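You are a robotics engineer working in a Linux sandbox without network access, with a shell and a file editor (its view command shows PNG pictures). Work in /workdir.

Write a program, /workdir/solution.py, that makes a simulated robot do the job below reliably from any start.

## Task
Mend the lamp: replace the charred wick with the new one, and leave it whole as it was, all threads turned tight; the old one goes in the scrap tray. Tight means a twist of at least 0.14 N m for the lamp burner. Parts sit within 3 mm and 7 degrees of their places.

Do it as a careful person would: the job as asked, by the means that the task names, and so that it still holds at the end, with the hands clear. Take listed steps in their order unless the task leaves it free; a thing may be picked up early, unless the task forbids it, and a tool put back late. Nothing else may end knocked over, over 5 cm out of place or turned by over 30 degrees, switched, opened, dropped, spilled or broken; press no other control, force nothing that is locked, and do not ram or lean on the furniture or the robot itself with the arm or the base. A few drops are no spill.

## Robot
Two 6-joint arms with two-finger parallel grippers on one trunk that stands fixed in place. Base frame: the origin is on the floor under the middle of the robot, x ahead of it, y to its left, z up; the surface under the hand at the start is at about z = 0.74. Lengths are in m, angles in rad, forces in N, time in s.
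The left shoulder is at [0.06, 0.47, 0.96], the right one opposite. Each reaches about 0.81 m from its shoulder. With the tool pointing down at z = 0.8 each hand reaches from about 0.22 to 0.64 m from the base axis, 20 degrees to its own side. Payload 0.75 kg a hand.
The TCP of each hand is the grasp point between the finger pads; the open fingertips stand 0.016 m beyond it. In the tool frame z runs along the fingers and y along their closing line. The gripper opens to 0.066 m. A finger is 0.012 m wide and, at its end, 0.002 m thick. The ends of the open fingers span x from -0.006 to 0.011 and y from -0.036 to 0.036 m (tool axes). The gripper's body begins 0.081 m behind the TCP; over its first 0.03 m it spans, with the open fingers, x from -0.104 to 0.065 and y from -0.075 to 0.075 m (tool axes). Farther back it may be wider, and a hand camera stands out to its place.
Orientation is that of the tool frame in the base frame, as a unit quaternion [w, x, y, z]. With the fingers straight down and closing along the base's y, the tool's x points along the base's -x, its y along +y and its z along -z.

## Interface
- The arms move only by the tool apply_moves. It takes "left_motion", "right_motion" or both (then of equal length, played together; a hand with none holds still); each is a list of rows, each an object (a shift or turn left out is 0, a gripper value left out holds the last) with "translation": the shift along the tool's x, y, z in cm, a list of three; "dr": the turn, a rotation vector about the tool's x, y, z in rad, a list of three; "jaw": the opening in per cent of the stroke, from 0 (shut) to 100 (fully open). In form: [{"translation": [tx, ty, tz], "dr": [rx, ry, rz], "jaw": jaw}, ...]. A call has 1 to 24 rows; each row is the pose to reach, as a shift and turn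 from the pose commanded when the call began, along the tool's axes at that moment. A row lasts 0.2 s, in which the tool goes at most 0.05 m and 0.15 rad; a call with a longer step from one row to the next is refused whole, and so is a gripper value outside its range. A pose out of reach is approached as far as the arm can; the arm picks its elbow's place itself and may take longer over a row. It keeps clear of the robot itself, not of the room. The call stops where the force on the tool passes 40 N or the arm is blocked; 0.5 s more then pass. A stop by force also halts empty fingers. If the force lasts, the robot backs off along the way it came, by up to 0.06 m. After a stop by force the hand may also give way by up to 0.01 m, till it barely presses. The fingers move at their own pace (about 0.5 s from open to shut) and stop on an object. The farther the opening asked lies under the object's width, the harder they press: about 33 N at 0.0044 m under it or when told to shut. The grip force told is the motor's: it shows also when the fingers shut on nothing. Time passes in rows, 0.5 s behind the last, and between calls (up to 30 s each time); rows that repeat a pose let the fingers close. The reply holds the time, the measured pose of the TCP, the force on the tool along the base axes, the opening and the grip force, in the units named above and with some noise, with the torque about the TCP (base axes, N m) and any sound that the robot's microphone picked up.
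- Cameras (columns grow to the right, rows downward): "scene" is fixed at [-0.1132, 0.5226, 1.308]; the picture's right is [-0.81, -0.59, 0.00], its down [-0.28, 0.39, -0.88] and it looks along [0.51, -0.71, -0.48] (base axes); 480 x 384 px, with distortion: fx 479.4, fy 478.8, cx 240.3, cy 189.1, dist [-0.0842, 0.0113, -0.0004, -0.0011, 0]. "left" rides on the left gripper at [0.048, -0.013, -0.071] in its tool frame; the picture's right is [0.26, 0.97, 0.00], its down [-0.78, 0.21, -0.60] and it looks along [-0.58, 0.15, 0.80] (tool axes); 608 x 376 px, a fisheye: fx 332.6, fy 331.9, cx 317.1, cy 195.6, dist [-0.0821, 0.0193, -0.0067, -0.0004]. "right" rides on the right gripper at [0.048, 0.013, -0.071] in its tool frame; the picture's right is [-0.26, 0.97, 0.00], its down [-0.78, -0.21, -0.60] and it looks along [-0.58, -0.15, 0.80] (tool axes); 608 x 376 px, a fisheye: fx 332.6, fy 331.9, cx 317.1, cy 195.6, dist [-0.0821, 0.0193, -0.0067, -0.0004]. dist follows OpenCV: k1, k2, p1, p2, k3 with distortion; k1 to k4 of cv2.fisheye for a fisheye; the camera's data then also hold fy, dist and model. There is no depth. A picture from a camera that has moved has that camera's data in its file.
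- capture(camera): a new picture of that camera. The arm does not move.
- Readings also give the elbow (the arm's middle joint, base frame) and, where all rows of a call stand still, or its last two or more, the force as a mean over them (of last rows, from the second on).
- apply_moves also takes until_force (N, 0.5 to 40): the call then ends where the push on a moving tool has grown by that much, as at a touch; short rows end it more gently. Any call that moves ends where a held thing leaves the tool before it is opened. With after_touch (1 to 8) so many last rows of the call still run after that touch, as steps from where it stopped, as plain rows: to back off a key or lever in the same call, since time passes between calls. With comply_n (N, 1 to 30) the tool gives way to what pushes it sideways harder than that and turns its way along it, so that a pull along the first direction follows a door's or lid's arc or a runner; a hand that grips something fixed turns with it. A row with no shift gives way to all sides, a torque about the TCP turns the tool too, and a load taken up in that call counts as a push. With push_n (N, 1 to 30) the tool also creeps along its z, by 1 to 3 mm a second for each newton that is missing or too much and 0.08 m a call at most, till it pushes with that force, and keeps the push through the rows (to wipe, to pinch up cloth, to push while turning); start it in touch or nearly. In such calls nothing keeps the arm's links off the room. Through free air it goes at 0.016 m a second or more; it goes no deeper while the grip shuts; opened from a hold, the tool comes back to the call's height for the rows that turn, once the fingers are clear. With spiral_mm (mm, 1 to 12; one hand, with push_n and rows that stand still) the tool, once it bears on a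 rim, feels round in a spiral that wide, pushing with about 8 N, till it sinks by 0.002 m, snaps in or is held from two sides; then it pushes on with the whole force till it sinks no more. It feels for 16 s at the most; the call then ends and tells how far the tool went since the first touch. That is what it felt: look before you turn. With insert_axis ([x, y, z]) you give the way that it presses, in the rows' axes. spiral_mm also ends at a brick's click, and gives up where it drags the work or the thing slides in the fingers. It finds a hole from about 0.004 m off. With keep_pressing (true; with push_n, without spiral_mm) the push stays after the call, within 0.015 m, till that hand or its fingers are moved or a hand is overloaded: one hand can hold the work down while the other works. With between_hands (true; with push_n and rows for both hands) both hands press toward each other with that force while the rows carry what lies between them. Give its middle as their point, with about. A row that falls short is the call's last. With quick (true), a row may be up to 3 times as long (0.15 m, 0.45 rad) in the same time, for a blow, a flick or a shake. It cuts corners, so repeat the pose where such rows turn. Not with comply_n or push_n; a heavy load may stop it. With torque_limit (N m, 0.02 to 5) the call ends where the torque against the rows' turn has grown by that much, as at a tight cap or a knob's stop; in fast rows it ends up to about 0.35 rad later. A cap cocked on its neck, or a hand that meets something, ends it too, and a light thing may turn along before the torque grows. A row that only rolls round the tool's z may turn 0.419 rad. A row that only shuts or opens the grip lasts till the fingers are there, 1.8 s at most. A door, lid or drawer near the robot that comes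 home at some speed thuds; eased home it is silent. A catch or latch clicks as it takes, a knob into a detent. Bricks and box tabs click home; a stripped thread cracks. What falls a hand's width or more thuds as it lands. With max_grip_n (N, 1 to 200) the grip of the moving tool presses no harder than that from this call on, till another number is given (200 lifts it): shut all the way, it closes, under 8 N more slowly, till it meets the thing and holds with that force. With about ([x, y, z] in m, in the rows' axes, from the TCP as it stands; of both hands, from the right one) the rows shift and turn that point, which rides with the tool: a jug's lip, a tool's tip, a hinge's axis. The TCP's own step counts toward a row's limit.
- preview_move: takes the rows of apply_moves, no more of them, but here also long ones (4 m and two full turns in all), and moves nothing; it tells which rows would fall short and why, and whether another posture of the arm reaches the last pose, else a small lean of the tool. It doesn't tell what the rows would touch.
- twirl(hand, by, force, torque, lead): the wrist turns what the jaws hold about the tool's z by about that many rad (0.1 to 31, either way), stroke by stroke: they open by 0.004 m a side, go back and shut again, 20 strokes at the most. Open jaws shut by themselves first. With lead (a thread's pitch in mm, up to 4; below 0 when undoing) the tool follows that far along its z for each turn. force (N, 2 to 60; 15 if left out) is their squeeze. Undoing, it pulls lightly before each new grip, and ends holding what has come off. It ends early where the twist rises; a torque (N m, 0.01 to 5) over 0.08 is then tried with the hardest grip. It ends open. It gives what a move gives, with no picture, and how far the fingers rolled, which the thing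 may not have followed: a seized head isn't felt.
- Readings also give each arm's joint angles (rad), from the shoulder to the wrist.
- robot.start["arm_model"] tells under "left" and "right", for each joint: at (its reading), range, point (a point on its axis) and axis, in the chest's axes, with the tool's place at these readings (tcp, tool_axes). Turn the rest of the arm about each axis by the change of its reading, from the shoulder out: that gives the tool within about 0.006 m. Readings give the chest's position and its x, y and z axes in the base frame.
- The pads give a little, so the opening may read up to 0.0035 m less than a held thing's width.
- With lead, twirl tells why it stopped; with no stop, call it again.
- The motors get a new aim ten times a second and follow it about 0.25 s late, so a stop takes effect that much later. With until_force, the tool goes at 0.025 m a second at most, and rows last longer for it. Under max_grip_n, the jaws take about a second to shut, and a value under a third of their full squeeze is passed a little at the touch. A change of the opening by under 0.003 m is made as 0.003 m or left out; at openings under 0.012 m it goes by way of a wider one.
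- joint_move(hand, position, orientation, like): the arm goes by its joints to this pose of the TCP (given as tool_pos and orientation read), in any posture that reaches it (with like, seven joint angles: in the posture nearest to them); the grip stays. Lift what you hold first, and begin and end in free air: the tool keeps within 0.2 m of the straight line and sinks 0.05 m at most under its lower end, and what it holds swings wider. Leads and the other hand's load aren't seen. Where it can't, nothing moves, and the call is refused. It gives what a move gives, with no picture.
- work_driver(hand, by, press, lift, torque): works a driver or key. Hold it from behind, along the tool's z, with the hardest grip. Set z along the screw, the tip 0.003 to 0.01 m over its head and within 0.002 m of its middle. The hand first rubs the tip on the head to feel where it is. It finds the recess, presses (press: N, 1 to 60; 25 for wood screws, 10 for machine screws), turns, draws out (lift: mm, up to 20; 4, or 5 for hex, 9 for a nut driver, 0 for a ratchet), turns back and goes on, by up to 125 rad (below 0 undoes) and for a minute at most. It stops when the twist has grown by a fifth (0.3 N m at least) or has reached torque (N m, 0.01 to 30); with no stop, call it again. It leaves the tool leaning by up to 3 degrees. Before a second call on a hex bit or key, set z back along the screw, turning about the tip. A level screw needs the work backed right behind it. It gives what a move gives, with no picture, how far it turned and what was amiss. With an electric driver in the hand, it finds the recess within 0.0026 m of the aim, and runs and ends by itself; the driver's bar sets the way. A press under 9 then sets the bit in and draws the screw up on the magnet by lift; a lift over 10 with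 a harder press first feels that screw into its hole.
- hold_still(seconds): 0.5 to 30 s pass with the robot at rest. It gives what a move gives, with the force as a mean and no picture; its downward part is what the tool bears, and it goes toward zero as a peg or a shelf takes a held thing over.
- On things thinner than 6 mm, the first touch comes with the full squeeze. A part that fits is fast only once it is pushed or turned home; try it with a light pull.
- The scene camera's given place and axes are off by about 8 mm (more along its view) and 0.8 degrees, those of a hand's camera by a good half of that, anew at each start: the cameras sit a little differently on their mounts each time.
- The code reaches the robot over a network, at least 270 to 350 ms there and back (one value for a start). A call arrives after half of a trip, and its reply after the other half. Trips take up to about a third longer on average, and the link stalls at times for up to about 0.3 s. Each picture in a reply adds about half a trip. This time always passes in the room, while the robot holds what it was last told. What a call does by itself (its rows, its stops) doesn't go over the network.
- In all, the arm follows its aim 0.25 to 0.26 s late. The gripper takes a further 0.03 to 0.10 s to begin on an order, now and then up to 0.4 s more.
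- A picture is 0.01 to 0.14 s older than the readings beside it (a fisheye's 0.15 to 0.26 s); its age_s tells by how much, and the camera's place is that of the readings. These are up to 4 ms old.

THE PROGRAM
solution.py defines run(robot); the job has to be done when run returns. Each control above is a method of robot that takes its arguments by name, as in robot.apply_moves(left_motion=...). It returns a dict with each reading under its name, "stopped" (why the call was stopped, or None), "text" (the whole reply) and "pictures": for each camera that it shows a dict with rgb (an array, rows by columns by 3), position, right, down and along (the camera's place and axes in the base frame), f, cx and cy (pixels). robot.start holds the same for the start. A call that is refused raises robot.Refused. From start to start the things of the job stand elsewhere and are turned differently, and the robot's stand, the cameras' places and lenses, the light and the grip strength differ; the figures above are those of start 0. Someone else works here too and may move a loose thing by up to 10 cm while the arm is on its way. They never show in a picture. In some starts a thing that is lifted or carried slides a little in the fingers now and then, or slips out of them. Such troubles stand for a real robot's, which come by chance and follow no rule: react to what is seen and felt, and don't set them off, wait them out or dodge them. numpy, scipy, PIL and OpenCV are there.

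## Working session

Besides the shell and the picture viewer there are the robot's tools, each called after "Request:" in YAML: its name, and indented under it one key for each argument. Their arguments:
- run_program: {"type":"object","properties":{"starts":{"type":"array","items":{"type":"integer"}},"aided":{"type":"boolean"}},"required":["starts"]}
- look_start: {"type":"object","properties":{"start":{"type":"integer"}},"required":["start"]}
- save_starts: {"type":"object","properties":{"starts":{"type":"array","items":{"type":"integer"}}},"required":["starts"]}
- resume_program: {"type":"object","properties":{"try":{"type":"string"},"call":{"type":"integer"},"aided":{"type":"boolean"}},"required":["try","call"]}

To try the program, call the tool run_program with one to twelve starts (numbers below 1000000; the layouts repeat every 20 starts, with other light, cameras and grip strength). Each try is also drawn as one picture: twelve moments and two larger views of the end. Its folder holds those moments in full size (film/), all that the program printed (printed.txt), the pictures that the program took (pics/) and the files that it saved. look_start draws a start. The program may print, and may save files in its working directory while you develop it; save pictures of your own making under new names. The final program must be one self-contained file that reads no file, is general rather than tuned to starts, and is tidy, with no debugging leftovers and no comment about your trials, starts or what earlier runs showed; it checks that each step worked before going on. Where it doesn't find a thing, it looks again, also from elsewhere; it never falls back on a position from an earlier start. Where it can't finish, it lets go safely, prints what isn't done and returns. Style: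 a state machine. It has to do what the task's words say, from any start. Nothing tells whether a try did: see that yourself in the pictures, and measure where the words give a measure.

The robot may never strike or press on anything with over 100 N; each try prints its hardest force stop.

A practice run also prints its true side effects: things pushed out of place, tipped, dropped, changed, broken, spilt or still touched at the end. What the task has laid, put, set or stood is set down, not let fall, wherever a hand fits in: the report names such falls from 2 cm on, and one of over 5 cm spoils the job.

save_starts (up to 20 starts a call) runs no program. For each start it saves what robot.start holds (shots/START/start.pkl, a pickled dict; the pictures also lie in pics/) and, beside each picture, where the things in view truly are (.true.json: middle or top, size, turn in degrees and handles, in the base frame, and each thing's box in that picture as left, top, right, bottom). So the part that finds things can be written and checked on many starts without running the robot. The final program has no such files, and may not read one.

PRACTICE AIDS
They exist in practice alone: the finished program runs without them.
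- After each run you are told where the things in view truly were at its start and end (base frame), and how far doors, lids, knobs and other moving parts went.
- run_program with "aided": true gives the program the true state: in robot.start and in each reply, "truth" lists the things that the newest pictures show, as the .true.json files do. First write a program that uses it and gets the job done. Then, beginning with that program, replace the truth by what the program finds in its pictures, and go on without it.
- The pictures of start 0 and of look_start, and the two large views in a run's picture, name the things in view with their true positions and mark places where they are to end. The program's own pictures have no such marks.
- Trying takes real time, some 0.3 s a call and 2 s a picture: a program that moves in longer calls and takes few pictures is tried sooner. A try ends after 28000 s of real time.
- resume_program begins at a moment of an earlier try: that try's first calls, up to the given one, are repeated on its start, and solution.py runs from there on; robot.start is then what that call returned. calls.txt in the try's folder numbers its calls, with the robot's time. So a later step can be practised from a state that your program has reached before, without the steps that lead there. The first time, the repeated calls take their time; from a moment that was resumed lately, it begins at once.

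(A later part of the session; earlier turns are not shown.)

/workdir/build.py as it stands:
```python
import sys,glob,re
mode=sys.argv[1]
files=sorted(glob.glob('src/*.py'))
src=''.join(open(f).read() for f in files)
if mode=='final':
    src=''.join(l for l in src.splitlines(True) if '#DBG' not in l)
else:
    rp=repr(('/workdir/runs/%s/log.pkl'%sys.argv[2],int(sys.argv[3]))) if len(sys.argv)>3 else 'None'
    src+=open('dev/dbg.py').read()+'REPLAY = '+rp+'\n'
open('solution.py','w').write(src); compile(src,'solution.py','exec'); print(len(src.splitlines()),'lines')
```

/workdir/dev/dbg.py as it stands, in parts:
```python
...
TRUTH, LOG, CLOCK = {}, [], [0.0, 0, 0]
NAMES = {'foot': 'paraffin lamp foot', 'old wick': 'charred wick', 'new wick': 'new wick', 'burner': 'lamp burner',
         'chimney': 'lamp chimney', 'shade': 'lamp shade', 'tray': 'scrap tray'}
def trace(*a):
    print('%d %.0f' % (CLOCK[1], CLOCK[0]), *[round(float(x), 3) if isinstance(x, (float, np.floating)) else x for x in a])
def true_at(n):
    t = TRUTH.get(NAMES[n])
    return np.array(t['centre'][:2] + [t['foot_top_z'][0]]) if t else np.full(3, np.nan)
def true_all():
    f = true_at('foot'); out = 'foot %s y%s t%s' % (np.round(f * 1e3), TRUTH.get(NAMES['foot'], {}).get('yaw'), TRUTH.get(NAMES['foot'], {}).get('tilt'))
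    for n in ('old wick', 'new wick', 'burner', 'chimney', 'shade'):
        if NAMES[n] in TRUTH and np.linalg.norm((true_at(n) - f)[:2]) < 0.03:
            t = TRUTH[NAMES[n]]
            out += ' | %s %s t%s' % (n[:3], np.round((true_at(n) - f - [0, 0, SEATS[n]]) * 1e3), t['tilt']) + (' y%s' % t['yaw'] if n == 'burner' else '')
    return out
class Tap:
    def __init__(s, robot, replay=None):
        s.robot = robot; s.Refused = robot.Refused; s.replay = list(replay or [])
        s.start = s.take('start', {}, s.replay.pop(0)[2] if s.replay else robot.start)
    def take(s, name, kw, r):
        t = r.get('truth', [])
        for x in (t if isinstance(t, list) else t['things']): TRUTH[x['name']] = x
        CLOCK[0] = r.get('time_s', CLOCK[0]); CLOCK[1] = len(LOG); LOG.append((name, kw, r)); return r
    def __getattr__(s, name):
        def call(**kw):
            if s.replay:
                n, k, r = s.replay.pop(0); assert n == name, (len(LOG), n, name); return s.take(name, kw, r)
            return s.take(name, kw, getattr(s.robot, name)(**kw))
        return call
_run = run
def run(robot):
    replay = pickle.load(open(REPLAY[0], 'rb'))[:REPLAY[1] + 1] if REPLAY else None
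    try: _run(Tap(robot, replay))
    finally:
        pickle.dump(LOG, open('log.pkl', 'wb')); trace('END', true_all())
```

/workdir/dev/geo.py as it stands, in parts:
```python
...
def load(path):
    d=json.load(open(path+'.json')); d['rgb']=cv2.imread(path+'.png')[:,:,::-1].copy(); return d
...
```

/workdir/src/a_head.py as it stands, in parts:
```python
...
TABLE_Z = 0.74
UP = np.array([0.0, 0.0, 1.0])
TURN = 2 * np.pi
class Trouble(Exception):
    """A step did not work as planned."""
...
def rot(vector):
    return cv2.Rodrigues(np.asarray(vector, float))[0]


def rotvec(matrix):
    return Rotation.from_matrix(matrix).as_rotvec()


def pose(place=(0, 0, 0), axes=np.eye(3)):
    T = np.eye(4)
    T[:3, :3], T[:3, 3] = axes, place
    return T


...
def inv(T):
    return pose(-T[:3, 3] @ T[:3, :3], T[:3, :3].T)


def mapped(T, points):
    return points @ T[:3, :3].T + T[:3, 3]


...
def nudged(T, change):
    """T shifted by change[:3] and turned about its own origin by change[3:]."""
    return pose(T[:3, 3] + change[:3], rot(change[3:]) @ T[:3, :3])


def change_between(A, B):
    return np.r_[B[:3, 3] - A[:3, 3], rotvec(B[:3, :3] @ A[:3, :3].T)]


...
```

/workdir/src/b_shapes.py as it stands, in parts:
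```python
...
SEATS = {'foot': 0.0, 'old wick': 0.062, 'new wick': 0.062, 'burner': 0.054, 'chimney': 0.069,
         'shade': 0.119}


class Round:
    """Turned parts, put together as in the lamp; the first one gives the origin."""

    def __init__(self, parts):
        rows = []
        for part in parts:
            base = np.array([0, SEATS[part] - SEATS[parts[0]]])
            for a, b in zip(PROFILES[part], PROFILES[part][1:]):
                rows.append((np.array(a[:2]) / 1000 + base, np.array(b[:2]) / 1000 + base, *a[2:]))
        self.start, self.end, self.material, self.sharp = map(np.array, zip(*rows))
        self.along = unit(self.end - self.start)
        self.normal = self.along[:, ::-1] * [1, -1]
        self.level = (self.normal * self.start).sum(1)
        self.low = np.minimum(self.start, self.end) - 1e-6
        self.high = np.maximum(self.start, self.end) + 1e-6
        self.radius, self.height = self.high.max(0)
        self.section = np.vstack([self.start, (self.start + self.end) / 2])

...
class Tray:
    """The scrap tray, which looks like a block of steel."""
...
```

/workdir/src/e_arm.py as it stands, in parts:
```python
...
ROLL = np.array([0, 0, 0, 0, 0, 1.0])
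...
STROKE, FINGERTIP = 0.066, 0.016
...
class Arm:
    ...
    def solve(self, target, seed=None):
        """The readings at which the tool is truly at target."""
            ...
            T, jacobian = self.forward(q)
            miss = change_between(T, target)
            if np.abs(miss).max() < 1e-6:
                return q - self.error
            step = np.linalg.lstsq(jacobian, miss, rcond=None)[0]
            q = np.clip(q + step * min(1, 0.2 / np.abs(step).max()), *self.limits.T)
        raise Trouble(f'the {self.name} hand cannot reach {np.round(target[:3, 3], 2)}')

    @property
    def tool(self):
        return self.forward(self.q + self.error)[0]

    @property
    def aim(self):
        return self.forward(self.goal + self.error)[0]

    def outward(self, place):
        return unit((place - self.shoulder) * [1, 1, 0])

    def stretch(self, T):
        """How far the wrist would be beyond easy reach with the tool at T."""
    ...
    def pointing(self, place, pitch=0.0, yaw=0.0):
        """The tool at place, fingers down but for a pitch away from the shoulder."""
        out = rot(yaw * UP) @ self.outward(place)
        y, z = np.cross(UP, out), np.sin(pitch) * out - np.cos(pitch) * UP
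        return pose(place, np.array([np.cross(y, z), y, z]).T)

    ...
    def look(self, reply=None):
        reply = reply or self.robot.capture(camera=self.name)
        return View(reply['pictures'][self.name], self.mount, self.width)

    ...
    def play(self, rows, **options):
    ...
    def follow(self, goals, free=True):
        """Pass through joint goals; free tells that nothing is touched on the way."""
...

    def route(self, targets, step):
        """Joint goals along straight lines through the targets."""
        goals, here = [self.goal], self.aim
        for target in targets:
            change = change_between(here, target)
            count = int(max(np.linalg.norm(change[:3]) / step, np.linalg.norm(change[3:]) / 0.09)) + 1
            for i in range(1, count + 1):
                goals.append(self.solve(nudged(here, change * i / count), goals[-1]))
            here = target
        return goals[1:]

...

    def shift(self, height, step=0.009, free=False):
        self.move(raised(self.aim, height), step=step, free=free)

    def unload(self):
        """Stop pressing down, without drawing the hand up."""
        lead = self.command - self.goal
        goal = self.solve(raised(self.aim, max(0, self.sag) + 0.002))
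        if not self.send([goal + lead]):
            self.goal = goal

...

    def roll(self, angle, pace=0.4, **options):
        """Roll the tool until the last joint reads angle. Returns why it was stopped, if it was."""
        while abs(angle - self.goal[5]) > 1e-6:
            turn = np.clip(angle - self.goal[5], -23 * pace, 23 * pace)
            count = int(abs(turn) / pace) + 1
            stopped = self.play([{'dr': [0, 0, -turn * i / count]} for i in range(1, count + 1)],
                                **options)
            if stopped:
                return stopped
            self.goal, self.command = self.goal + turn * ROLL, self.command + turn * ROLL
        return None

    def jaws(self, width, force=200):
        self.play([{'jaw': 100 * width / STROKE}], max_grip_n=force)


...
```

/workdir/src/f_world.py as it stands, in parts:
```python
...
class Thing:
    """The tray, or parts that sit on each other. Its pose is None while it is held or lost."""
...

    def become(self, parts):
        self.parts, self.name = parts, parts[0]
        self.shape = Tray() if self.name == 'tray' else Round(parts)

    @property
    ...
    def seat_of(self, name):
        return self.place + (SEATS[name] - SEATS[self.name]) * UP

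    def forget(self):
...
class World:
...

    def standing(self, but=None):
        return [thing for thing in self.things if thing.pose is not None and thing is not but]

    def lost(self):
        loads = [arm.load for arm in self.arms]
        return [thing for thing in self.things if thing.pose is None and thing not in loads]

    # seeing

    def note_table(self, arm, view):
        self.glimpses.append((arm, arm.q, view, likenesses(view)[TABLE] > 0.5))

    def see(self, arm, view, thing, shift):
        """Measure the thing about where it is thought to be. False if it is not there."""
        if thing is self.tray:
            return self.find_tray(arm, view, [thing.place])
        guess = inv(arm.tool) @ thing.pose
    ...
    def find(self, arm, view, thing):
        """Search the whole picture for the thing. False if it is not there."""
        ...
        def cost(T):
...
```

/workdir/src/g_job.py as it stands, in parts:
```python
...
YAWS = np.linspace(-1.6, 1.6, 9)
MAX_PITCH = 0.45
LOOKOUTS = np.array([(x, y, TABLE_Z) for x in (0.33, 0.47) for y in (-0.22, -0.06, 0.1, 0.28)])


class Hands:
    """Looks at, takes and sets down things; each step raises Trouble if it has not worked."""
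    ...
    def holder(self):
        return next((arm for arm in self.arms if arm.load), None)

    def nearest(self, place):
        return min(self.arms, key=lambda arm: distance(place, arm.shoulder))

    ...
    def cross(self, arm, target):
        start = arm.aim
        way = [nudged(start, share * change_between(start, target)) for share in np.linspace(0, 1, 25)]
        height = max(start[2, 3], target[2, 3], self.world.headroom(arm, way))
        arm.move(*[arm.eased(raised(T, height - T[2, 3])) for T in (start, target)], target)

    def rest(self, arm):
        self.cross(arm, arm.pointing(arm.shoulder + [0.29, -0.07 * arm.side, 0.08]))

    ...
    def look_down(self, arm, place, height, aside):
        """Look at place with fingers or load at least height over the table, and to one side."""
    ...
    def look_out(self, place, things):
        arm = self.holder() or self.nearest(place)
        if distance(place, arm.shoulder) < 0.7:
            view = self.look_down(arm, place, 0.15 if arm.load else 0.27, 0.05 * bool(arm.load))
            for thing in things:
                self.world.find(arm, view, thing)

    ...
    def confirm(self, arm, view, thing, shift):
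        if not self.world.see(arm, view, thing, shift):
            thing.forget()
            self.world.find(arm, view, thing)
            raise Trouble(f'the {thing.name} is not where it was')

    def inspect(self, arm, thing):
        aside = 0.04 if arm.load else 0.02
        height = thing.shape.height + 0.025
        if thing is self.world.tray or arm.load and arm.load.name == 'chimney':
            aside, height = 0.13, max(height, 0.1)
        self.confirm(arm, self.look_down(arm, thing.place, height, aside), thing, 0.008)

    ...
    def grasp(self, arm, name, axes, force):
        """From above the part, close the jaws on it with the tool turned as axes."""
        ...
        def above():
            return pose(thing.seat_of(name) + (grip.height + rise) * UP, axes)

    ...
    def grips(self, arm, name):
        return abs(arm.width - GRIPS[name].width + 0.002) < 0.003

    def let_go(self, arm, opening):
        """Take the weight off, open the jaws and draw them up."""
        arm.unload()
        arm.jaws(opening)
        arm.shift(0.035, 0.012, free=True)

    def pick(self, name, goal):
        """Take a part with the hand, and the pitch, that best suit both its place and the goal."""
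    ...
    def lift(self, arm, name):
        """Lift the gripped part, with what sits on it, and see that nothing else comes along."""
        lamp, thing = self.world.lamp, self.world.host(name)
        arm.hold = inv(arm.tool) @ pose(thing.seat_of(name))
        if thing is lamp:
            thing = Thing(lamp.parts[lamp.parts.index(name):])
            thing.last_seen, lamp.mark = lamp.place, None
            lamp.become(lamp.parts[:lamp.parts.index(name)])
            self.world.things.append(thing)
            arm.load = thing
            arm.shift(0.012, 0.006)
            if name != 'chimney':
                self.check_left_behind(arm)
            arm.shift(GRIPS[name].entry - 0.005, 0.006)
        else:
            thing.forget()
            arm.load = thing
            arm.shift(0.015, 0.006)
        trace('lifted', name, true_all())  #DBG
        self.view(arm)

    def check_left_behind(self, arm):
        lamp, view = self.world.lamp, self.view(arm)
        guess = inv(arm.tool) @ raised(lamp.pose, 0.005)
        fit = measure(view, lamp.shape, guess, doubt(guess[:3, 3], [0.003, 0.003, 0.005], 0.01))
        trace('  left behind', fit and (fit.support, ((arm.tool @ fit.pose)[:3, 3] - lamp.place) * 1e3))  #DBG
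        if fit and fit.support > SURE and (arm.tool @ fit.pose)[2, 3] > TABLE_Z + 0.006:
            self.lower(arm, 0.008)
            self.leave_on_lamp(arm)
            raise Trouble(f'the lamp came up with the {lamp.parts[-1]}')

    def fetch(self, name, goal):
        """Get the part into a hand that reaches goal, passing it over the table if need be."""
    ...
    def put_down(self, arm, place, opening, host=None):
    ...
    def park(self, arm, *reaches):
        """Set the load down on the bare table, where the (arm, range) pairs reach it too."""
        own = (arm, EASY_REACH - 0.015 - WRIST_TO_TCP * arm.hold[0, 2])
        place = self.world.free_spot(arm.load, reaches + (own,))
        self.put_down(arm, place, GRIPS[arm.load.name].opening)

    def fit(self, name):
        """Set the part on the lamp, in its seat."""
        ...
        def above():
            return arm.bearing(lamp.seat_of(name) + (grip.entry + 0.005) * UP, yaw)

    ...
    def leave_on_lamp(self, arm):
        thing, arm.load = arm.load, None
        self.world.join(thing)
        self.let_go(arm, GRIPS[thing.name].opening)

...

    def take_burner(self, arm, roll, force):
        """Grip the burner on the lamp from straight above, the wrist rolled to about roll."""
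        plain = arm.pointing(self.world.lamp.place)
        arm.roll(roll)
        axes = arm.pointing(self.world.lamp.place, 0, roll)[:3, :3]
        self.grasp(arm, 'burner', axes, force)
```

```bash
cd /workdir && python3 - <<'EOF'
s=open('src/e_arm.py').read()
a=s.index('    def route(self'); b=s.index('    def shift(self')
s=s[:a]+'''    def way(self, A, B, step):
        """Poses in a straight line from A to B, on which the wrist never rolls through its stop."""
        a, b = (rotvec(self.pointing(T[:3, 3])[:3, :3].T @ T[:3, :3]) for T in (A, B))
        line = (B - A)[:3, 3]
        length = np.linalg.norm(line)
        count = int(max(length / step, (np.linalg.norm(b - a) + length / 0.27) / 0.11)) + 1
        return [self.pointing(A[:3, 3] + share * line) @ pose(axes=rot(a + share * (b - a)))
                for share in np.arange(1, count + 1) / count]

    def move(self, *targets, step=0.03, free=True):
        goals = [self.goal]
        for A, B in zip((self.aim,) + targets, targets):
            for T in self.way(A, B, step):
                goals.append(self.solve(T, goals[-1]))
        self.follow(goals[1:], free)

'''+s[b:]
a=s.index('    def roll(self'); b=s.index('    def jaws(self')
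s=s[:a]+'''    def roll(self, turn, pace=0.4, **options):
        """Roll the tool, anticlockwise as seen from above. Returns why it was stopped, if it was."""
        count = int(abs(turn) / pace) + 1
        rows = [{'dr': [0, 0, -turn * min(i / count, 1)]} for i in range(1, count + 3)]
        stopped = self.play(rows, **options)
        if not stopped:
            self.goal, self.command = (q + self.side * turn * ROLL for q in (self.goal, self.command))
        return stopped

'''+s[b:]
s=s.replace('''    def outward(self, place):''','''    @property
    def yaw(self):
        return self.side * self.goal[5]

    def outward(self, place):''')
open('src/e_arm.py','w').write(s)

s=open('src/b_shapes.py').read()
s=s.replace('''    def __init__(self, parts):
        rows = []
        for part in parts:
            base = np.array([0, SEATS[part] - SEATS[parts[0]]])
''','''    def __init__(self, parts, undone=0.0):
        rows = []
        self.seats = {part: SEATS[part] - SEATS[parts[0]] + (part == 'burner') * LEAD * undone
                      for part in parts}
        for part in parts:
            base = np.array([0, self.seats[part]])
''')
s=s.replace('''         'shade': 0.119}
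''','''         'shade': 0.119}
THREAD, LEAD = 2 * TURN, 0.002 / TURN       # the burner's thread: its angle, and its rise per rad
''')
s=s.replace('''put together as in the lamp; the first one gives the origin."""''','''put together as in the lamp, with the burner undone by so many rad."""''')
open('src/b_shapes.py','w').write(s)

s=open('src/f_world.py').read()
s=s.replace('''    def become(self, parts):
        self.parts, self.name = parts, parts[0]
        self.shape = Tray() if self.name == 'tray' else Round(parts)
''','''    def become(self, parts, undone=0.0):
        self.parts, self.name, self.undone = parts, parts[0], undone
        self.shape = Tray() if self.name == 'tray' else Round(parts, undone)
''')
s=s.replace('''        return self.place + (SEATS[name] - SEATS[self.name]) * UP
''','''        return self.place + self.shape.seats.get(name, SEATS[name]) * UP
''')
s=s.replace('''    # seeing
''','''    def split(self, name):
        """Make a part of the lamp, with what sits on it, a thing of its own."""
        at = self.lamp.parts.index(name)
        self.things.append(Thing(self.lamp.parts[at:]))
        self.lamp.become(self.lamp.parts[:at])
        self.things[-1].last_seen, self.lamp.mark = self.lamp.place, None
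        return self.things[-1]

    def join(self, thing):
        self.things.remove(thing)
        self.lamp.become(self.lamp.parts + thing.parts, THREAD * (thing.name == 'burner'))

    # seeing
''')
open('src/f_world.py','w').write(s)

s=open('src/g_job.py').read()
s=s.replace('''        way = [nudged(start, share * change_between(start, target)) for share in np.linspace(0, 1, 25)]
''','''        way = [start] + arm.way(start, target, 0.015)
''')
s=s.replace('''            thing = Thing(lamp.parts[lamp.parts.index(name):])
            thing.last_seen, lamp.mark = lamp.place, None
            lamp.become(lamp.parts[:lamp.parts.index(name)])
            self.world.things.append(thing)
            arm.load = thing
''','''            arm.load = self.world.split(name)
''')
s=s.replace('''            self.leave_on_lamp(arm)
            raise Trouble(f'the lamp came up''','''            self.leave_on_lamp(arm)
            raise Trouble(f'the lamp came up''')
s=s[:s.index("    def take_burner(")]+'''    def over_burner(self):
        arm = self.nearest(self.world.lamp.place)
        arm.jaws(STROKE)
        self.inspect(arm, self.world.lamp)
        return arm

    def take_burner(self, arm, yaw, force):
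        """Grip the burner on the lamp from straight above, with the wrist rolled to yaw."""
        arm.roll(yaw - arm.yaw)
        trace('  idle twist', arm.twist)  #DBG
        self.grasp(arm, 'burner', arm.pointing(self.world.lamp.place, 0, yaw)[:3, :3], force)

    def unscrew(self):
        """Undo the burner stroke by stroke and lift it off."""
        lamp, arm = self.world.lamp, self.over_burner()
        while True:
            last = lamp.undone == THREAD
            self.take_burner(arm, -SWEEP, 20)
            for _ in range(5):  #DBG
                arm.roll(0.1, 0.1)  #DBG
                trace('  twist', arm.twist, true_all())  #DBG
            arm.roll((0 if last else SWEEP) - arm.yaw, 0.3)
            trace('stroke', arm.twist, arm.lift, (arm.tool - arm.aim)[:3, 3] * 1e3, true_all())  #DBG
            if last:
                return self.lift(arm, 'burner')
            lamp.become(lamp.parts, min(THREAD, lamp.undone + 2 * SWEEP))
            self.let_go(arm, STROKE)

    def screw_down(self):
        """Turn the burner down its thread stroke by stroke, and tight."""
        lamp, arm = self.world.lamp, self.over_burner()
        for _ in range(5):
            self.take_burner(arm, SWEEP, 28)
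            tight = self.stroke_down(arm)
            lamp.become(lamp.parts, 0 if tight else max(0.5, lamp.undone - SWEEP + arm.yaw))
            self.let_go(arm, STROKE)
            if tight:
                return
        raise Trouble('the burner does not get tight')

    def stroke_down(self, arm):
        arm.shift(-0.005)
        while arm.yaw > -2.0:
            stopped = arm.roll(-0.5, 0.13, torque_limit=0.12)
            trace('  turn', arm.yaw, stopped, 'twist', arm.twist, 'lift', arm.lift, 'sag', arm.sag * 1e3, true_all())  #DBG
            if stopped:
                arm.shift(-0.004)
            if (stopped or -arm.twist > 0.3) and self.snug(arm):
                return True
        return False

    def snug(self, arm):
        """Turn on in small steps till the burner resists firmly; False if it runs on freely."""
        twists = []
        while arm.yaw > -2.9:
            arm.roll(-0.04)
            twists.append(-arm.twist)
            trace('  snug', arm.yaw, arm.goal[5] - arm.q[5], 'twist', arm.twist, true_all())  #DBG
            if twists[-1] > 0.46 or len(twists) > 8 and min(twists[-8:]) > 0.33:
                return True
            if len(twists) > 4 and max(twists[-4:]) < 0.22:
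                break
        return False


# ---------------------------------------------------------------- the state machine

PATIENCE = 12                       # troubles after which the job is given up


class Mender:
    """Each state is a method. It names the next state, or leaves that to next_state."""

    def __init__(self, robot):
        self.robot, self.hands = robot, Hands(robot)
        self.world, self.lamp = self.hands.world, self.hands.world.lamp
        self.scrapped = self.checked = False

    def run(self):
        state, troubles = self.first_look, 0
        while state != self.finish:
            trace('STATE', state.__name__)  #DBG
            try:
                state = state() or self.next_state()
            except (Trouble, self.robot.Refused) as trouble:
                print(f'{state.__name__}: {trouble}')
                trace('TROUBLE', true_all(), true_loose())  #DBG
                troubles += 1
                state = self.recover if troubles <= PATIENCE else self.finish
        self.finish()

    def next_state(self):
        parts, arm = self.lamp.parts, self.hands.holder()
        if self.world.lost():
            return self.search
        if not self.scrapped:
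            if arm and arm.load.name != 'old wick':
                return self.set_aside
            if 'chimney' in parts:
                return self.take_off_chimney
            return self.take_off_burner if 'burner' in parts else self.scrap_old_wick
        if 'new wick' not in parts:
            return self.fit_new_wick
        if 'burner' not in parts:
            return self.fit_burner
        if self.lamp.undone:
            return self.tighten_burner
        if 'chimney' not in parts:
            return self.fit_chimney
        return self.finish if self.checked else self.check

    def first_look(self):
        for arm in self.hands.arms:
            view = arm.look(self.robot.start)
            self.world.note_table(arm, view)
            for thing in self.world.things:
                self.world.find(arm, view, thing)
        return self.survey

    def survey(self):
        for place in LOOKOUTS[:4]:
            self.hands.look_out(place, self.world.standing() + self.world.lost())

    def search(self):
        thing = self.world.lost()[0]
        self.hands.search(thing)
        if thing.pose is None:
            raise Trouble(f'the {thing.name} is nowhere to be seen')

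    def take_off_chimney(self):
        self.hands.pick('chimney', self.lamp.seat_of('chimney'))

    def take_off_burner(self):
        self.hands.unscrew()

    def set_aside(self):
        self.hands.park(self.hands.holder())

    def scrap_old_wick(self):
        tray, wick = self.world.tray, None
        arm = self.hands.fetch('old wick', tray.place + Tray.floor * UP)
        wick = arm.load
        self.hands.inspect(arm, tray)
        self.hands.put_down(arm, tray.place + Tray.floor * UP, 0.034, tray)
        self.hands.inspect(arm, tray)
        if np.any(np.abs(mapped(inv(tray.pose), wick.place)[:2]) > Tray.corners[1, :2] - 0.008):
            wick.place[2], wick.mark = TABLE_Z, None
            raise Trouble('the old wick is not in the tray')
        self.scrapped = True

    def fit_new_wick(self):
        self.hands.fit('new wick')

    def fit_burner(self):
        self.hands.fit('burner')

    def tighten_burner(self):
        self.hands.screw_down()

    def fit_chimney(self):
        self.hands.fit('chimney')

    def check(self):
        arm = self.hands.nearest(self.lamp.place)
        view = self.hands.look_down(arm, self.lamp.place, 0.17, 0.15)
        self.hands.confirm(arm, view, self.lamp, 0.006)
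        self.checked = True

    def recover(self):
        for arm in self.hands.out:
            if arm.load and not self.hands.grips(arm, arm.load.name):
                arm.load.last_seen, arm.load = arm.tool[:3, 3], None
            if not arm.load:
                arm.unload()
                arm.jaws(min(STROKE, arm.width + 0.016))

    def finish(self):
        for arm in self.hands.out:
            self.hands.rest(arm)
        print('The lamp is mended.' if self.checked else 'Not done')


def run(robot):
    Mender(robot).run()
'''
s=s.replace("MAX_PITCH = 0.45\n","MAX_PITCH = 0.45\nSWEEP = 2.5                         # how far the wrist rolls to either side in a stroke\n")
open('src/g_job.py','w').write(s)

s=open('dev/dbg.py').read()
s=s.replace("class Tap:","""def true_loose():
    return ' | '.join('%s %s t%s' % (n, np.round(true_at(n) * 1e3), TRUTH[NAMES[n]].get('tilt')) for n in NAMES if NAMES[n] in TRUTH)
def save_room(room, cost, barred):
    im = np.dstack([np.clip(room * 3000 + 60, 0, 255) * (room > 0), ~barred * np.clip(255 - 600 * (cost - cost[~barred].min()), 40, 255), (room <= 0) * 60]).astype(np.uint8)
    cv2.imwrite('room%d.png' % CLOCK[1], cv2.resize(im[::-1, ::-1], None, fx=3, fy=3, interpolation=cv2.INTER_NEAREST))
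class Tap:""")
s=s.replace("""    try: _run(Tap(robot, replay))
""","""    try: _run(Tap(robot, replay))
    except Exception:
        import traceback; print(traceback.format_exc())
""")
s=s.replace("trace('END', true_all())","trace('END', true_all(), true_loose())")
s=s.replace("""    print('%d %.0f' % (CLOCK[1], CLOCK[0]), *[round(float(x), 3) if isinstance(x, (float, np.floating)) else x for x in a])""","""    print('%d %.0f' % (CLOCK[1], CLOCK[0]), *[round(float(x), 3) if isinstance(x, (float, np.floating)) else x for x in a], file=TRACE, flush=True)""")
s=s.replace("def trace(*a):","TRACE = open('trace.txt', 'w')\ndef trace(*a):")
open('dev/dbg.py','w').write(s)
EOF
python3 build.py dev; ls runs/012_start14
```

```text
1476 lines
calls.txt
film
film.png
log.pkl
pics
printed.txt
solution.py
```

Request:
run_program:
  starts: [16]
  aided: true

```text
start 16: the program ran to its end; ended at 884 s after 494 calls; force stops 0; side effects: none; picture: runs/015_start16/film.png
truly, at the start (base frame, m): new wick middle [0.369, -0.185, 0.756], turned -35.0 degrees; lamp chimney middle [0.36, 0.07, 0.872], turned -90.0 degrees; lamp shade middle [0.36, 0.07, 0.88], turned -90.0 degrees; lamp scrap top [0.331, -0.078, 0.744], turned 72.0 degrees; paraffin lamp foot middle [0.36, 0.07, 0.786], turned -90.0 degrees; scrap tray middle [0.331, -0.078, 0.751], turned 72.0 degrees; leaflet middle [0.623, 0.038, 0.873], turned -99.0 degrees
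truly, at the end (base frame, m): new wick middle [0.369, -0.185, 0.756], turned -35.0 degrees; lamp chimney middle [0.457, 0.199, 0.803], turned -71.0 degrees; lamp shade middle [0.456, 0.199, 0.811], turned -71.0 degrees; lamp burner middle [0.233, 0.13, 0.756], turned 179.0 degrees; charred wick middle [0.36, 0.072, 0.818], turned -89.0 degrees; lamp scrap top [0.331, -0.078, 0.744], turned 72.0 degrees; mould side middle [0.39, -0.419, 0.773], turned 180.0 degrees; mould side middle [0.39, -0.463, 0.773], turned 180.0 degrees; long divider middle [0.39, -0.509, 0.77], turned 0.0 degrees; clamping frame middle [0.302, -0.68, 0.757], turned -90.0 degrees; mould base middle [0.47, -0.68, 0.748], turned -90.0 degrees; paraffin lamp foot middle [0.361, 0.072, 0.786], turned -89.0 degrees; scrap tray middle [0.331, -0.078, 0.751], turned 72.0 degrees
set_aside: stopped in row 7 (left hand): the held thing left the tool; the commanded pose is now the measured one
search: the burner is nowhere to be seen
search: the burner is nowhere to be seen
search: the burner is nowhere to be seen
search: the burner is nowhere to be seen
search: the burner is nowhere to be seen
search: the burner is nowhere to be seen
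search: the burner is nowhere to be seen
search: the burner is nowhere to be seen
search: the burner is nowhere to be seen
search: the burner is nowhere to be seen
search: the burner is nowhere to be seen
search: the burner is nowhere to be seen
Not done
```

```bash
cd /workdir && wc -l src/*.py && ls runs/015_start16 && grep -v "settle\|  twist" runs/015_start16/trace.txt | cut -c1-230 | head -120
```

```text
   85 src/a_head.py
  123 src/b_shapes.py
  209 src/c_view.py
   78 src/d_spot.py
  290 src/e_arm.py
  184 src/f_world.py
  458 src/g_job.py
 1427 total
calls.txt
film
film.png
log.pkl
pics
printed.txt
room121.png
room29.png
solution.py
trace.txt
0 0 STATE first_look
0 0   spotted foot 0.564 [0.37 0.05]
0 0   seen l foot 0.42 421 moved [-15.72  16.08] res [ 0.02 -0.05 -0.08] [-0.04  0.07] err [-7.86 -0.35] mark 0
0 0   spotted new wick 0.626 [ 0.37 -0.19]
0 0   seen l new wick 0.359 53 moved [-1.67  1.18] res [ 0.14 -0.41 -0.47] [-0.05 -0.07] err [-1.92  0.76] mark 1
0 0   tray l 0.619 err [  3.14 -11.29] yaw 150.0 72.0
0 0   spotted foot 0.571 [0.37 0.05]
0 0   seen r foot 0.409 283 moved [-9.05 16.91] res [-0.01 -0.11 -0.14] [0.05 0.19] err [-1.2   0.49] mark 0
0 0   spotted new wick 0.793 [ 0.37 -0.19]
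0 0   seen r new wick 0.459 72 moved [2.22 1.43] res [-0.07 -0.01  0.25] [-0.15  0.19] err [1.97 1.01] mark 1
0 0   tray r 0.991 err [1.14 1.  ] yaw 74.897 72.0
0 0 STATE survey
4 15   spotted new wick 0.821 [ 0.37 -0.18]
4 15   seen r new wick 0.521 81 moved [1.58 0.66] res [ 0.13  0.27 -0.37] [-0.15 -0.07] err [1.33 4.41] mark 1
7 21   spotted foot 0.672 [0.36 0.07]
7 21   seen r foot 0.335 495 moved [-1.34  7.  ] res [ 0.23  0.19 -0.34] [-0.    0.12] err [-0.62  4.86] mark 0
7 21   spotted new wick 0.791 [ 0.37 -0.18]
7 21   seen r new wick 0.601 80 moved [-0.05  2.19] res [ 0.46  0.02 -0.74] [-0.3  -0.08] err [3.87 5.94] mark 1
7 21   tray r 0.98 err [3.14 6.14] yaw 74.897 72.0
11 32   spotted foot 0.793 [0.35 0.07]
11 32   seen l foot 0.388 562 moved [ 2.74 -0.86] res [-0.1  -0.29  0.14] [0.01 0.09] err [-3.69  4.14] mark 0
11 32   spotted new wick 0.717 [ 0.37 -0.18]
11 32   seen l new wick 0.243 67 moved [-2.65  2.01] res [ 0.26 -1.41 -0.21] [-0.13 -0.2 ] err [1.27 5.76] mark 1
11 32   tray l 0.596 err [258.29 319.29] yaw 0.0 72.0
14 39   tray l 0.494 err [207.14 324.43] yaw 157.448 72.0
14 39 STATE take_off_chimney
18 47   seen l foot 0.387 583 moved [0.41 0.62] res [-0.03  0.05  0.05] [-0.01 -0.02] err [-3.28  4.76] mark 0
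18 47 pick chimney left least pitch 0.0 turn [0. 0. 0.]
24 55   seen l foot 0.386 349 moved [ 0.23 -0.09] res [ 0.22 -0.29 -0.02] [-0.08  0.12] err [-3.05  4.68] mark 0
24 55   hover miss [-0.57  0.02 -0.35] [-0.05  0.11 -0.14]
26 60 closed chimney 0.032 [-0.59  1.52 -1.52] lift 2.1 foot [360.  70. 740.] y-90.0 t0 | bur [0. 0. 0.] t0 y-90.0 | chi [0. 0. 0.] t0 | sha [0. 0. 0.] t0
28 63 lifted chimney foot [360.  70. 740.] y-90.0 t0 | bur [0. 0. 0.] t0 y-90.0 | chi [ 0.  0. 17.] t1 | sha [ 0.  0. 17.] t1
29 63   in hand chimney (np.float64(0.35), array([ -2.3 ,  -0.43, 111.73]), array([0.52, 0.29]), 'moved', array([-0.28,  0.41,  0.26])) w 0.032
29 63 STATE set_aside
29 63 put down chimney [0.45 0.21 0.74] yaw 0.0
31 67   in hand chimney (np.float64(0.35), array([ -2.38,  -0.42, 111.54]), array([0.58, 0.27]), 'moved', array([-0.08,  0.02, -0.19])) w 0.032
33 71   lower 5.0 height 1.441 off [ 1.13  1.74 -0.55] lift 1.0 foot [360.  70. 740.] y-90.0 t0 | old [0. 0. 0.] t0 | bur [0. 0. 0.] t0 y-90.0
34 72   lower 3.0 height 0.136 off [1.25 1.58 1.14] lift 4.8 foot [360.  70. 740.] y-90.0 t0 | old [0. 0. 0.] t0 | bur [0. 0. 0.] t0 y-90.0
35 73   lower 3.0 height -0.081 off [2.34 0.97 3.92] lift 10.6 foot [360.  70. 740.] y-90.0 t0 | old [0. 0. 0.] t0 | bur [0. 0. 0.] t0 y-90.0
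39 77   seen l chimney 0.366 423 moved [-1.09 -0.  ] res [ 0.09 -0.07  0.03] [-0.09  0.09] err [-5.78  6.61] mark 2
39 77 STATE take_off_burner
43 83   seen l foot 0.372 889 moved [-0.24 -0.42] res [0.03 0.02 0.03] [-0.08 -0.03] err [-3.29  4.26] mark 3
44 86   idle twist -0.114
52 96   seen l foot 0.365 776 moved [-1.47  1.3 ] res [-0.06  0.04 -0.12] [0.01 0.01] err [-4.76  5.56] mark 3
52 96   hover miss [ 0.65 -1.32  1.35] [ 0.22  0.15 -0.31]
55 100   seen l foot 0.36 781 moved [ 0.27 -0.27] res [ 0.05 -0.06  0.19] [0.04 0.04] err [-4.49  5.3 ] mark 3
55 100   hover miss [ 0.38 -0.21  0.46] [-0.04  0.09 -0.24]
57 105 closed burner 0.05 [ 0.    0.69 -1.02] lift 3.1 foot [360.  70. 740.] y-90.0 t0 | old [0. 0. 0.] t0 | bur [0. 0. 0.] t0 y-90.0
63 118 stroke 0.11 4.8 [ 0.66  1.03 -0.22] foot [360.  70. 740.] y-90.0 t0 | old [0. 0. 0.] t0 | bur [0. 0. 2.] t0 y-171.0
67 125   idle twist -0.104
71 129   seen l foot 0.363 774 moved [-0.19  0.17] res [-0.11  0.18 -0.19] [0.01 0.03] err [-4.68  5.47] mark 3
71 129   hover miss [ 0.24 -0.13  0.2 ] [ 0.19  0.19 -0.3 ]
73 134 closed burner 0.051 [-1.71  1.23 -3.11] lift -0.6 foot [360.  70. 740.] y-90.0 t0 | old [0. 0. 0.] t0 | bur [0. 0. 2.] t0 y-172.0
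79 147 stroke 0.129 6.5 [ 1.66  3.86 -2.86] foot [361.  72. 740.] y-89.0 t0 | old [0. 0. 0.] t0 | bur [0. 0. 3.] t0 y115.0
83 155   idle twist -0.067
89 162   seen l foot 0.363 767 moved [-0.06  0.44] res [ 0.23  1.42 -0.11] [ 0.05 -0.01] err [-5.74  3.91] mark 3
89 162   hover miss [ 0.2  -0.32 -0.13] [-0.16 -0.29 -0.47]
91 166 closed burner 0.051 [ 0.22  1.6  -2.83] lift 3.9 foot [361.  72. 740.] y-89.0 t0 | old [0. 0. 0.] t0 | bur [0. 0. 3.] t0 y115.0
97 179 stroke 0.078 3.3 [ 1.85  2.63 -2.58] foot [361.  72. 740.] y-89.0 t0 | old [0. 0. 0.] t0 | bur [0. 0. 4.] t0 y39.0
101 187   idle twist -0.113
109 197   seen l foot 0.358 768 moved [0.01 0.33] res [ 0.14  1.39 -0.16] [0.12 0.08] err [-5.72  4.24] mark 3
109 197   hover miss [-0.46  0.13 -0.2 ] [ 0.07  0.12 -0.09]
111 202 closed burner 0.05 [-0.33  1.88 -2.28] lift 1.6 foot [361.  72. 740.] y-89.0 t0 | old [ 0. -1.  0.] t0 | bur [0. 0. 4.] t0 y39.0
117 213 stroke 0.112 1.4 [ 1.66  0.46 -1.67] foot [361.  72. 740.] y-89.0 t0 | old [0. 0. 0.] t0 | bur [-1.  0.  4.] t0 y-179.0
119 214   in hand burner (np.float64(0.28), array([ 0.52,  0.29, 27.09]), array([ 0.5 , -0.22]), 'moved', array([-0.5 ,  1.79, -0.26])) w 0.05
119 214   left behind (np.float64(0.4465124447077965), array([ 1.81,  0.96, -0.1 ]))
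120 217 lifted burner foot [361.  72. 740.] y-89.0 t0 | old [-1.  0.  0.] t0 | bur [-1.  1. 39.] t0 y-179.0
121 217   in hand burner (np.float64(0.3), array([ 0.48,  0.37, 27.11]), array([ 0.55, -0.33]), 'moved', array([-0.04,  0.09,  0.02])) w 0.05
121 217 STATE set_aside
121 217 put down burner [0.28 0.18 0.74] yaw 0.0
122 220   stopped: stopped in row 7 (left hand): the held thing left the tool; the commanded pose is now the measured one
122 220 TROUBLE foot [361.  72. 740.] y-89.0 t0 | old [-1.  0.  0.] t0 foot [361.  72. 740.] t0 | old wick [360.  72. 802.] t0 | new wick [ 369. -185.  740.] t0 | burner [233. 130. 740.] t0 | chimney [457. 199. 740.] t0 | shade [4
122 220 STATE recover
124 223 STATE search
133 236   spotted burner 0.56 [0.23 0.13]
152 271 TROUBLE foot [361.  72. 740.] y-89.0 t0 | old [-1.  0.  0.] t0 foot [361.  72. 740.] t0 | old wick [360.  72. 802.] t0 | new wick [ 369. -185.  740.] t0 | burner [233. 130. 740.] t0 | chimney [457. 199. 740.] t0 | shade [4
152 271 STATE recover
154 274 STATE search
164 291   spotted burner 0.553 [0.23 0.13]
183 326 TROUBLE foot [361.  72. 740.] y-89.0 t0 | old [-1.  0.  0.] t0 foot [361.  72. 740.] t0 | old wick [360.  72. 802.] t0 | new wick [ 369. -185.  740.] t0 | burner [233. 130. 740.] t0 | chimney [457. 199. 740.] t0 | shade [4
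183 326 STATE recover
185 330 STATE search
214 381 TROUBLE foot [361.  72. 740.] y-89.0 t0 | old [-1.  0.  0.] t0 foot [361.  72. 740.] t0 | old wick [360.  72. 802.] t0 | new wick [ 369. -185.  740.] t0 | burner [233. 130. 740.] t0 | chimney [457. 199. 740.] t0 | shade [4
214 381 STATE recover
216 385 STATE search
226 402   spotted burner 0.552 [0.23 0.13]
245 437 TROUBLE foot [361.  72. 740.] y-89.0 t0 | old [-1.  0.  0.] t0 foot [361.  72. 740.] t0 | old wick [360.  72. 802.] t0 | new wick [ 369. -185.  740.] t0 | burner [233. 130. 740.] t0 | chimney [457. 199. 740.] t0 | shade [4
245 437 STATE recover
247 440 STATE search
276 492 TROUBLE foot [361.  72. 740.] y-89.0 t0 | old [-1.  0.  0.] t0 foot [361.  72. 740.] t0 | old wick [360.  72. 802.] t0 | new wick [ 369. -185.  740.] t0 | burner [233. 130. 740.] t0 | chimney [457. 199. 740.] t0 | shade [4
276 492 STATE recover
278 495 STATE search
288 512   spotted burner 0.553 [0.23 0.13]
307 548 TROUBLE foot [361.  72. 740.] y-89.0 t0 | old [-1.  0.  0.] t0 foot [361.  72. 740.] t0 | old wick [360.  72. 802.] t0 | new wick [ 369. -185.  740.] t0 | burner [233. 130. 740.] t0 | chimney [457. 199. 740.] t0 | shade [4
307 548 STATE recover
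309 551 STATE search
319 568   spotted burner 0.556 [0.23 0.13]
338 603 TROUBLE foot [361.  72. 740.] y-89.0 t0 | old [-1.  0.  0.] t0 foot [361.  72. 740.] t0 | old wick [360.  72. 802.] t0 | new wick [ 369. -185.  740.] t0 | burner [233. 130. 740.] t0 | chimney [457. 199. 740.] t0 | shade [4
338 603 STATE recover
340 606 STATE search
350 623   spotted burner 0.557 [0.23 0.13]
369 659 TROUBLE foot [361.  72. 740.] y-89.0 t0 | old [-1.  0.  0.] t0 foot [361.  72. 740.] t0 | old wick [360.  72. 802.] t0 | new wick [ 369. -185.  740.] t0 | burner [233. 130. 740.] t0 | chimney [457. 199. 740.] t0 | shade [4
369 659 STATE recover
371 662 STATE search
381 679   spotted burner 0.553 [0.23 0.13]
400 714 TROUBLE foot [361.  72. 740.] y-89.0 t0 | old [-1.  0.  0.] t0 foot [361.  72. 740.] t0 | old wick [360.  72. 802.] t0 | new wick [ 369. -185.  740.] t0 | burner [233. 130. 740.] t0 | chimney [457. 199. 740.] t0 | shade [4
400 714 STATE recover
402 718 STATE search
412 735   spotted burner 0.555 [0.23 0.13]
431 770 TROUBLE foot [361.  72. 740.] y-89.0 t0 | old [-1.  0.  0.] t0 foot [361.  72. 740.] t0 | old wick [360.  72. 802.] t0 | new wick [ 369. -185.  740.] t0 | burner [233. 130. 740.] t0 | chimney [457. 199. 740.] t0 | shade [4
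431 770 STATE recover
433 773 STATE search
443 790   spotted burner 0.551 [0.23 0.13]
462 825 TROUBLE foot [361.  72. 740.] y-89.0 t0 | old [-1.  0.  0.] t0 foot [361.  72. 740.] t0 | old wick [360.  72. 802.] t0 | new wick [ 369. -185.  740.] t0 | burner [233. 130. 740.] t0 | chimney [457. 199. 740.] t0 | shade [4
462 825 STATE recover
464 828 STATE search
474 845   spotted burner 0.56 [0.23 0.13]
493 880 TROUBLE foot [361.  72. 740.] y-89.0 t0 | old [-1.  0.  0.] t0 foot [361.  72. 740.] t0 | old wick [360.  72. 802.] t0 | new wick [ 369. -185.  740.] t0 | burner [233. 130. 740.] t0 | chimney [457. 199. 740.] t0 | shade [4
494 884 END foot [361.  72. 740.] y-89.0 t0 | old [-1.  0.  0.] t0 foot [361.  72. 740.] t0 | old wick [360.  72. 802.] t0 | new wick [ 369. -185.  740.] t0 | burner [233. 130. 740.] t0 | chimney [457. 199. 740.] t0 | shade [456. 
```

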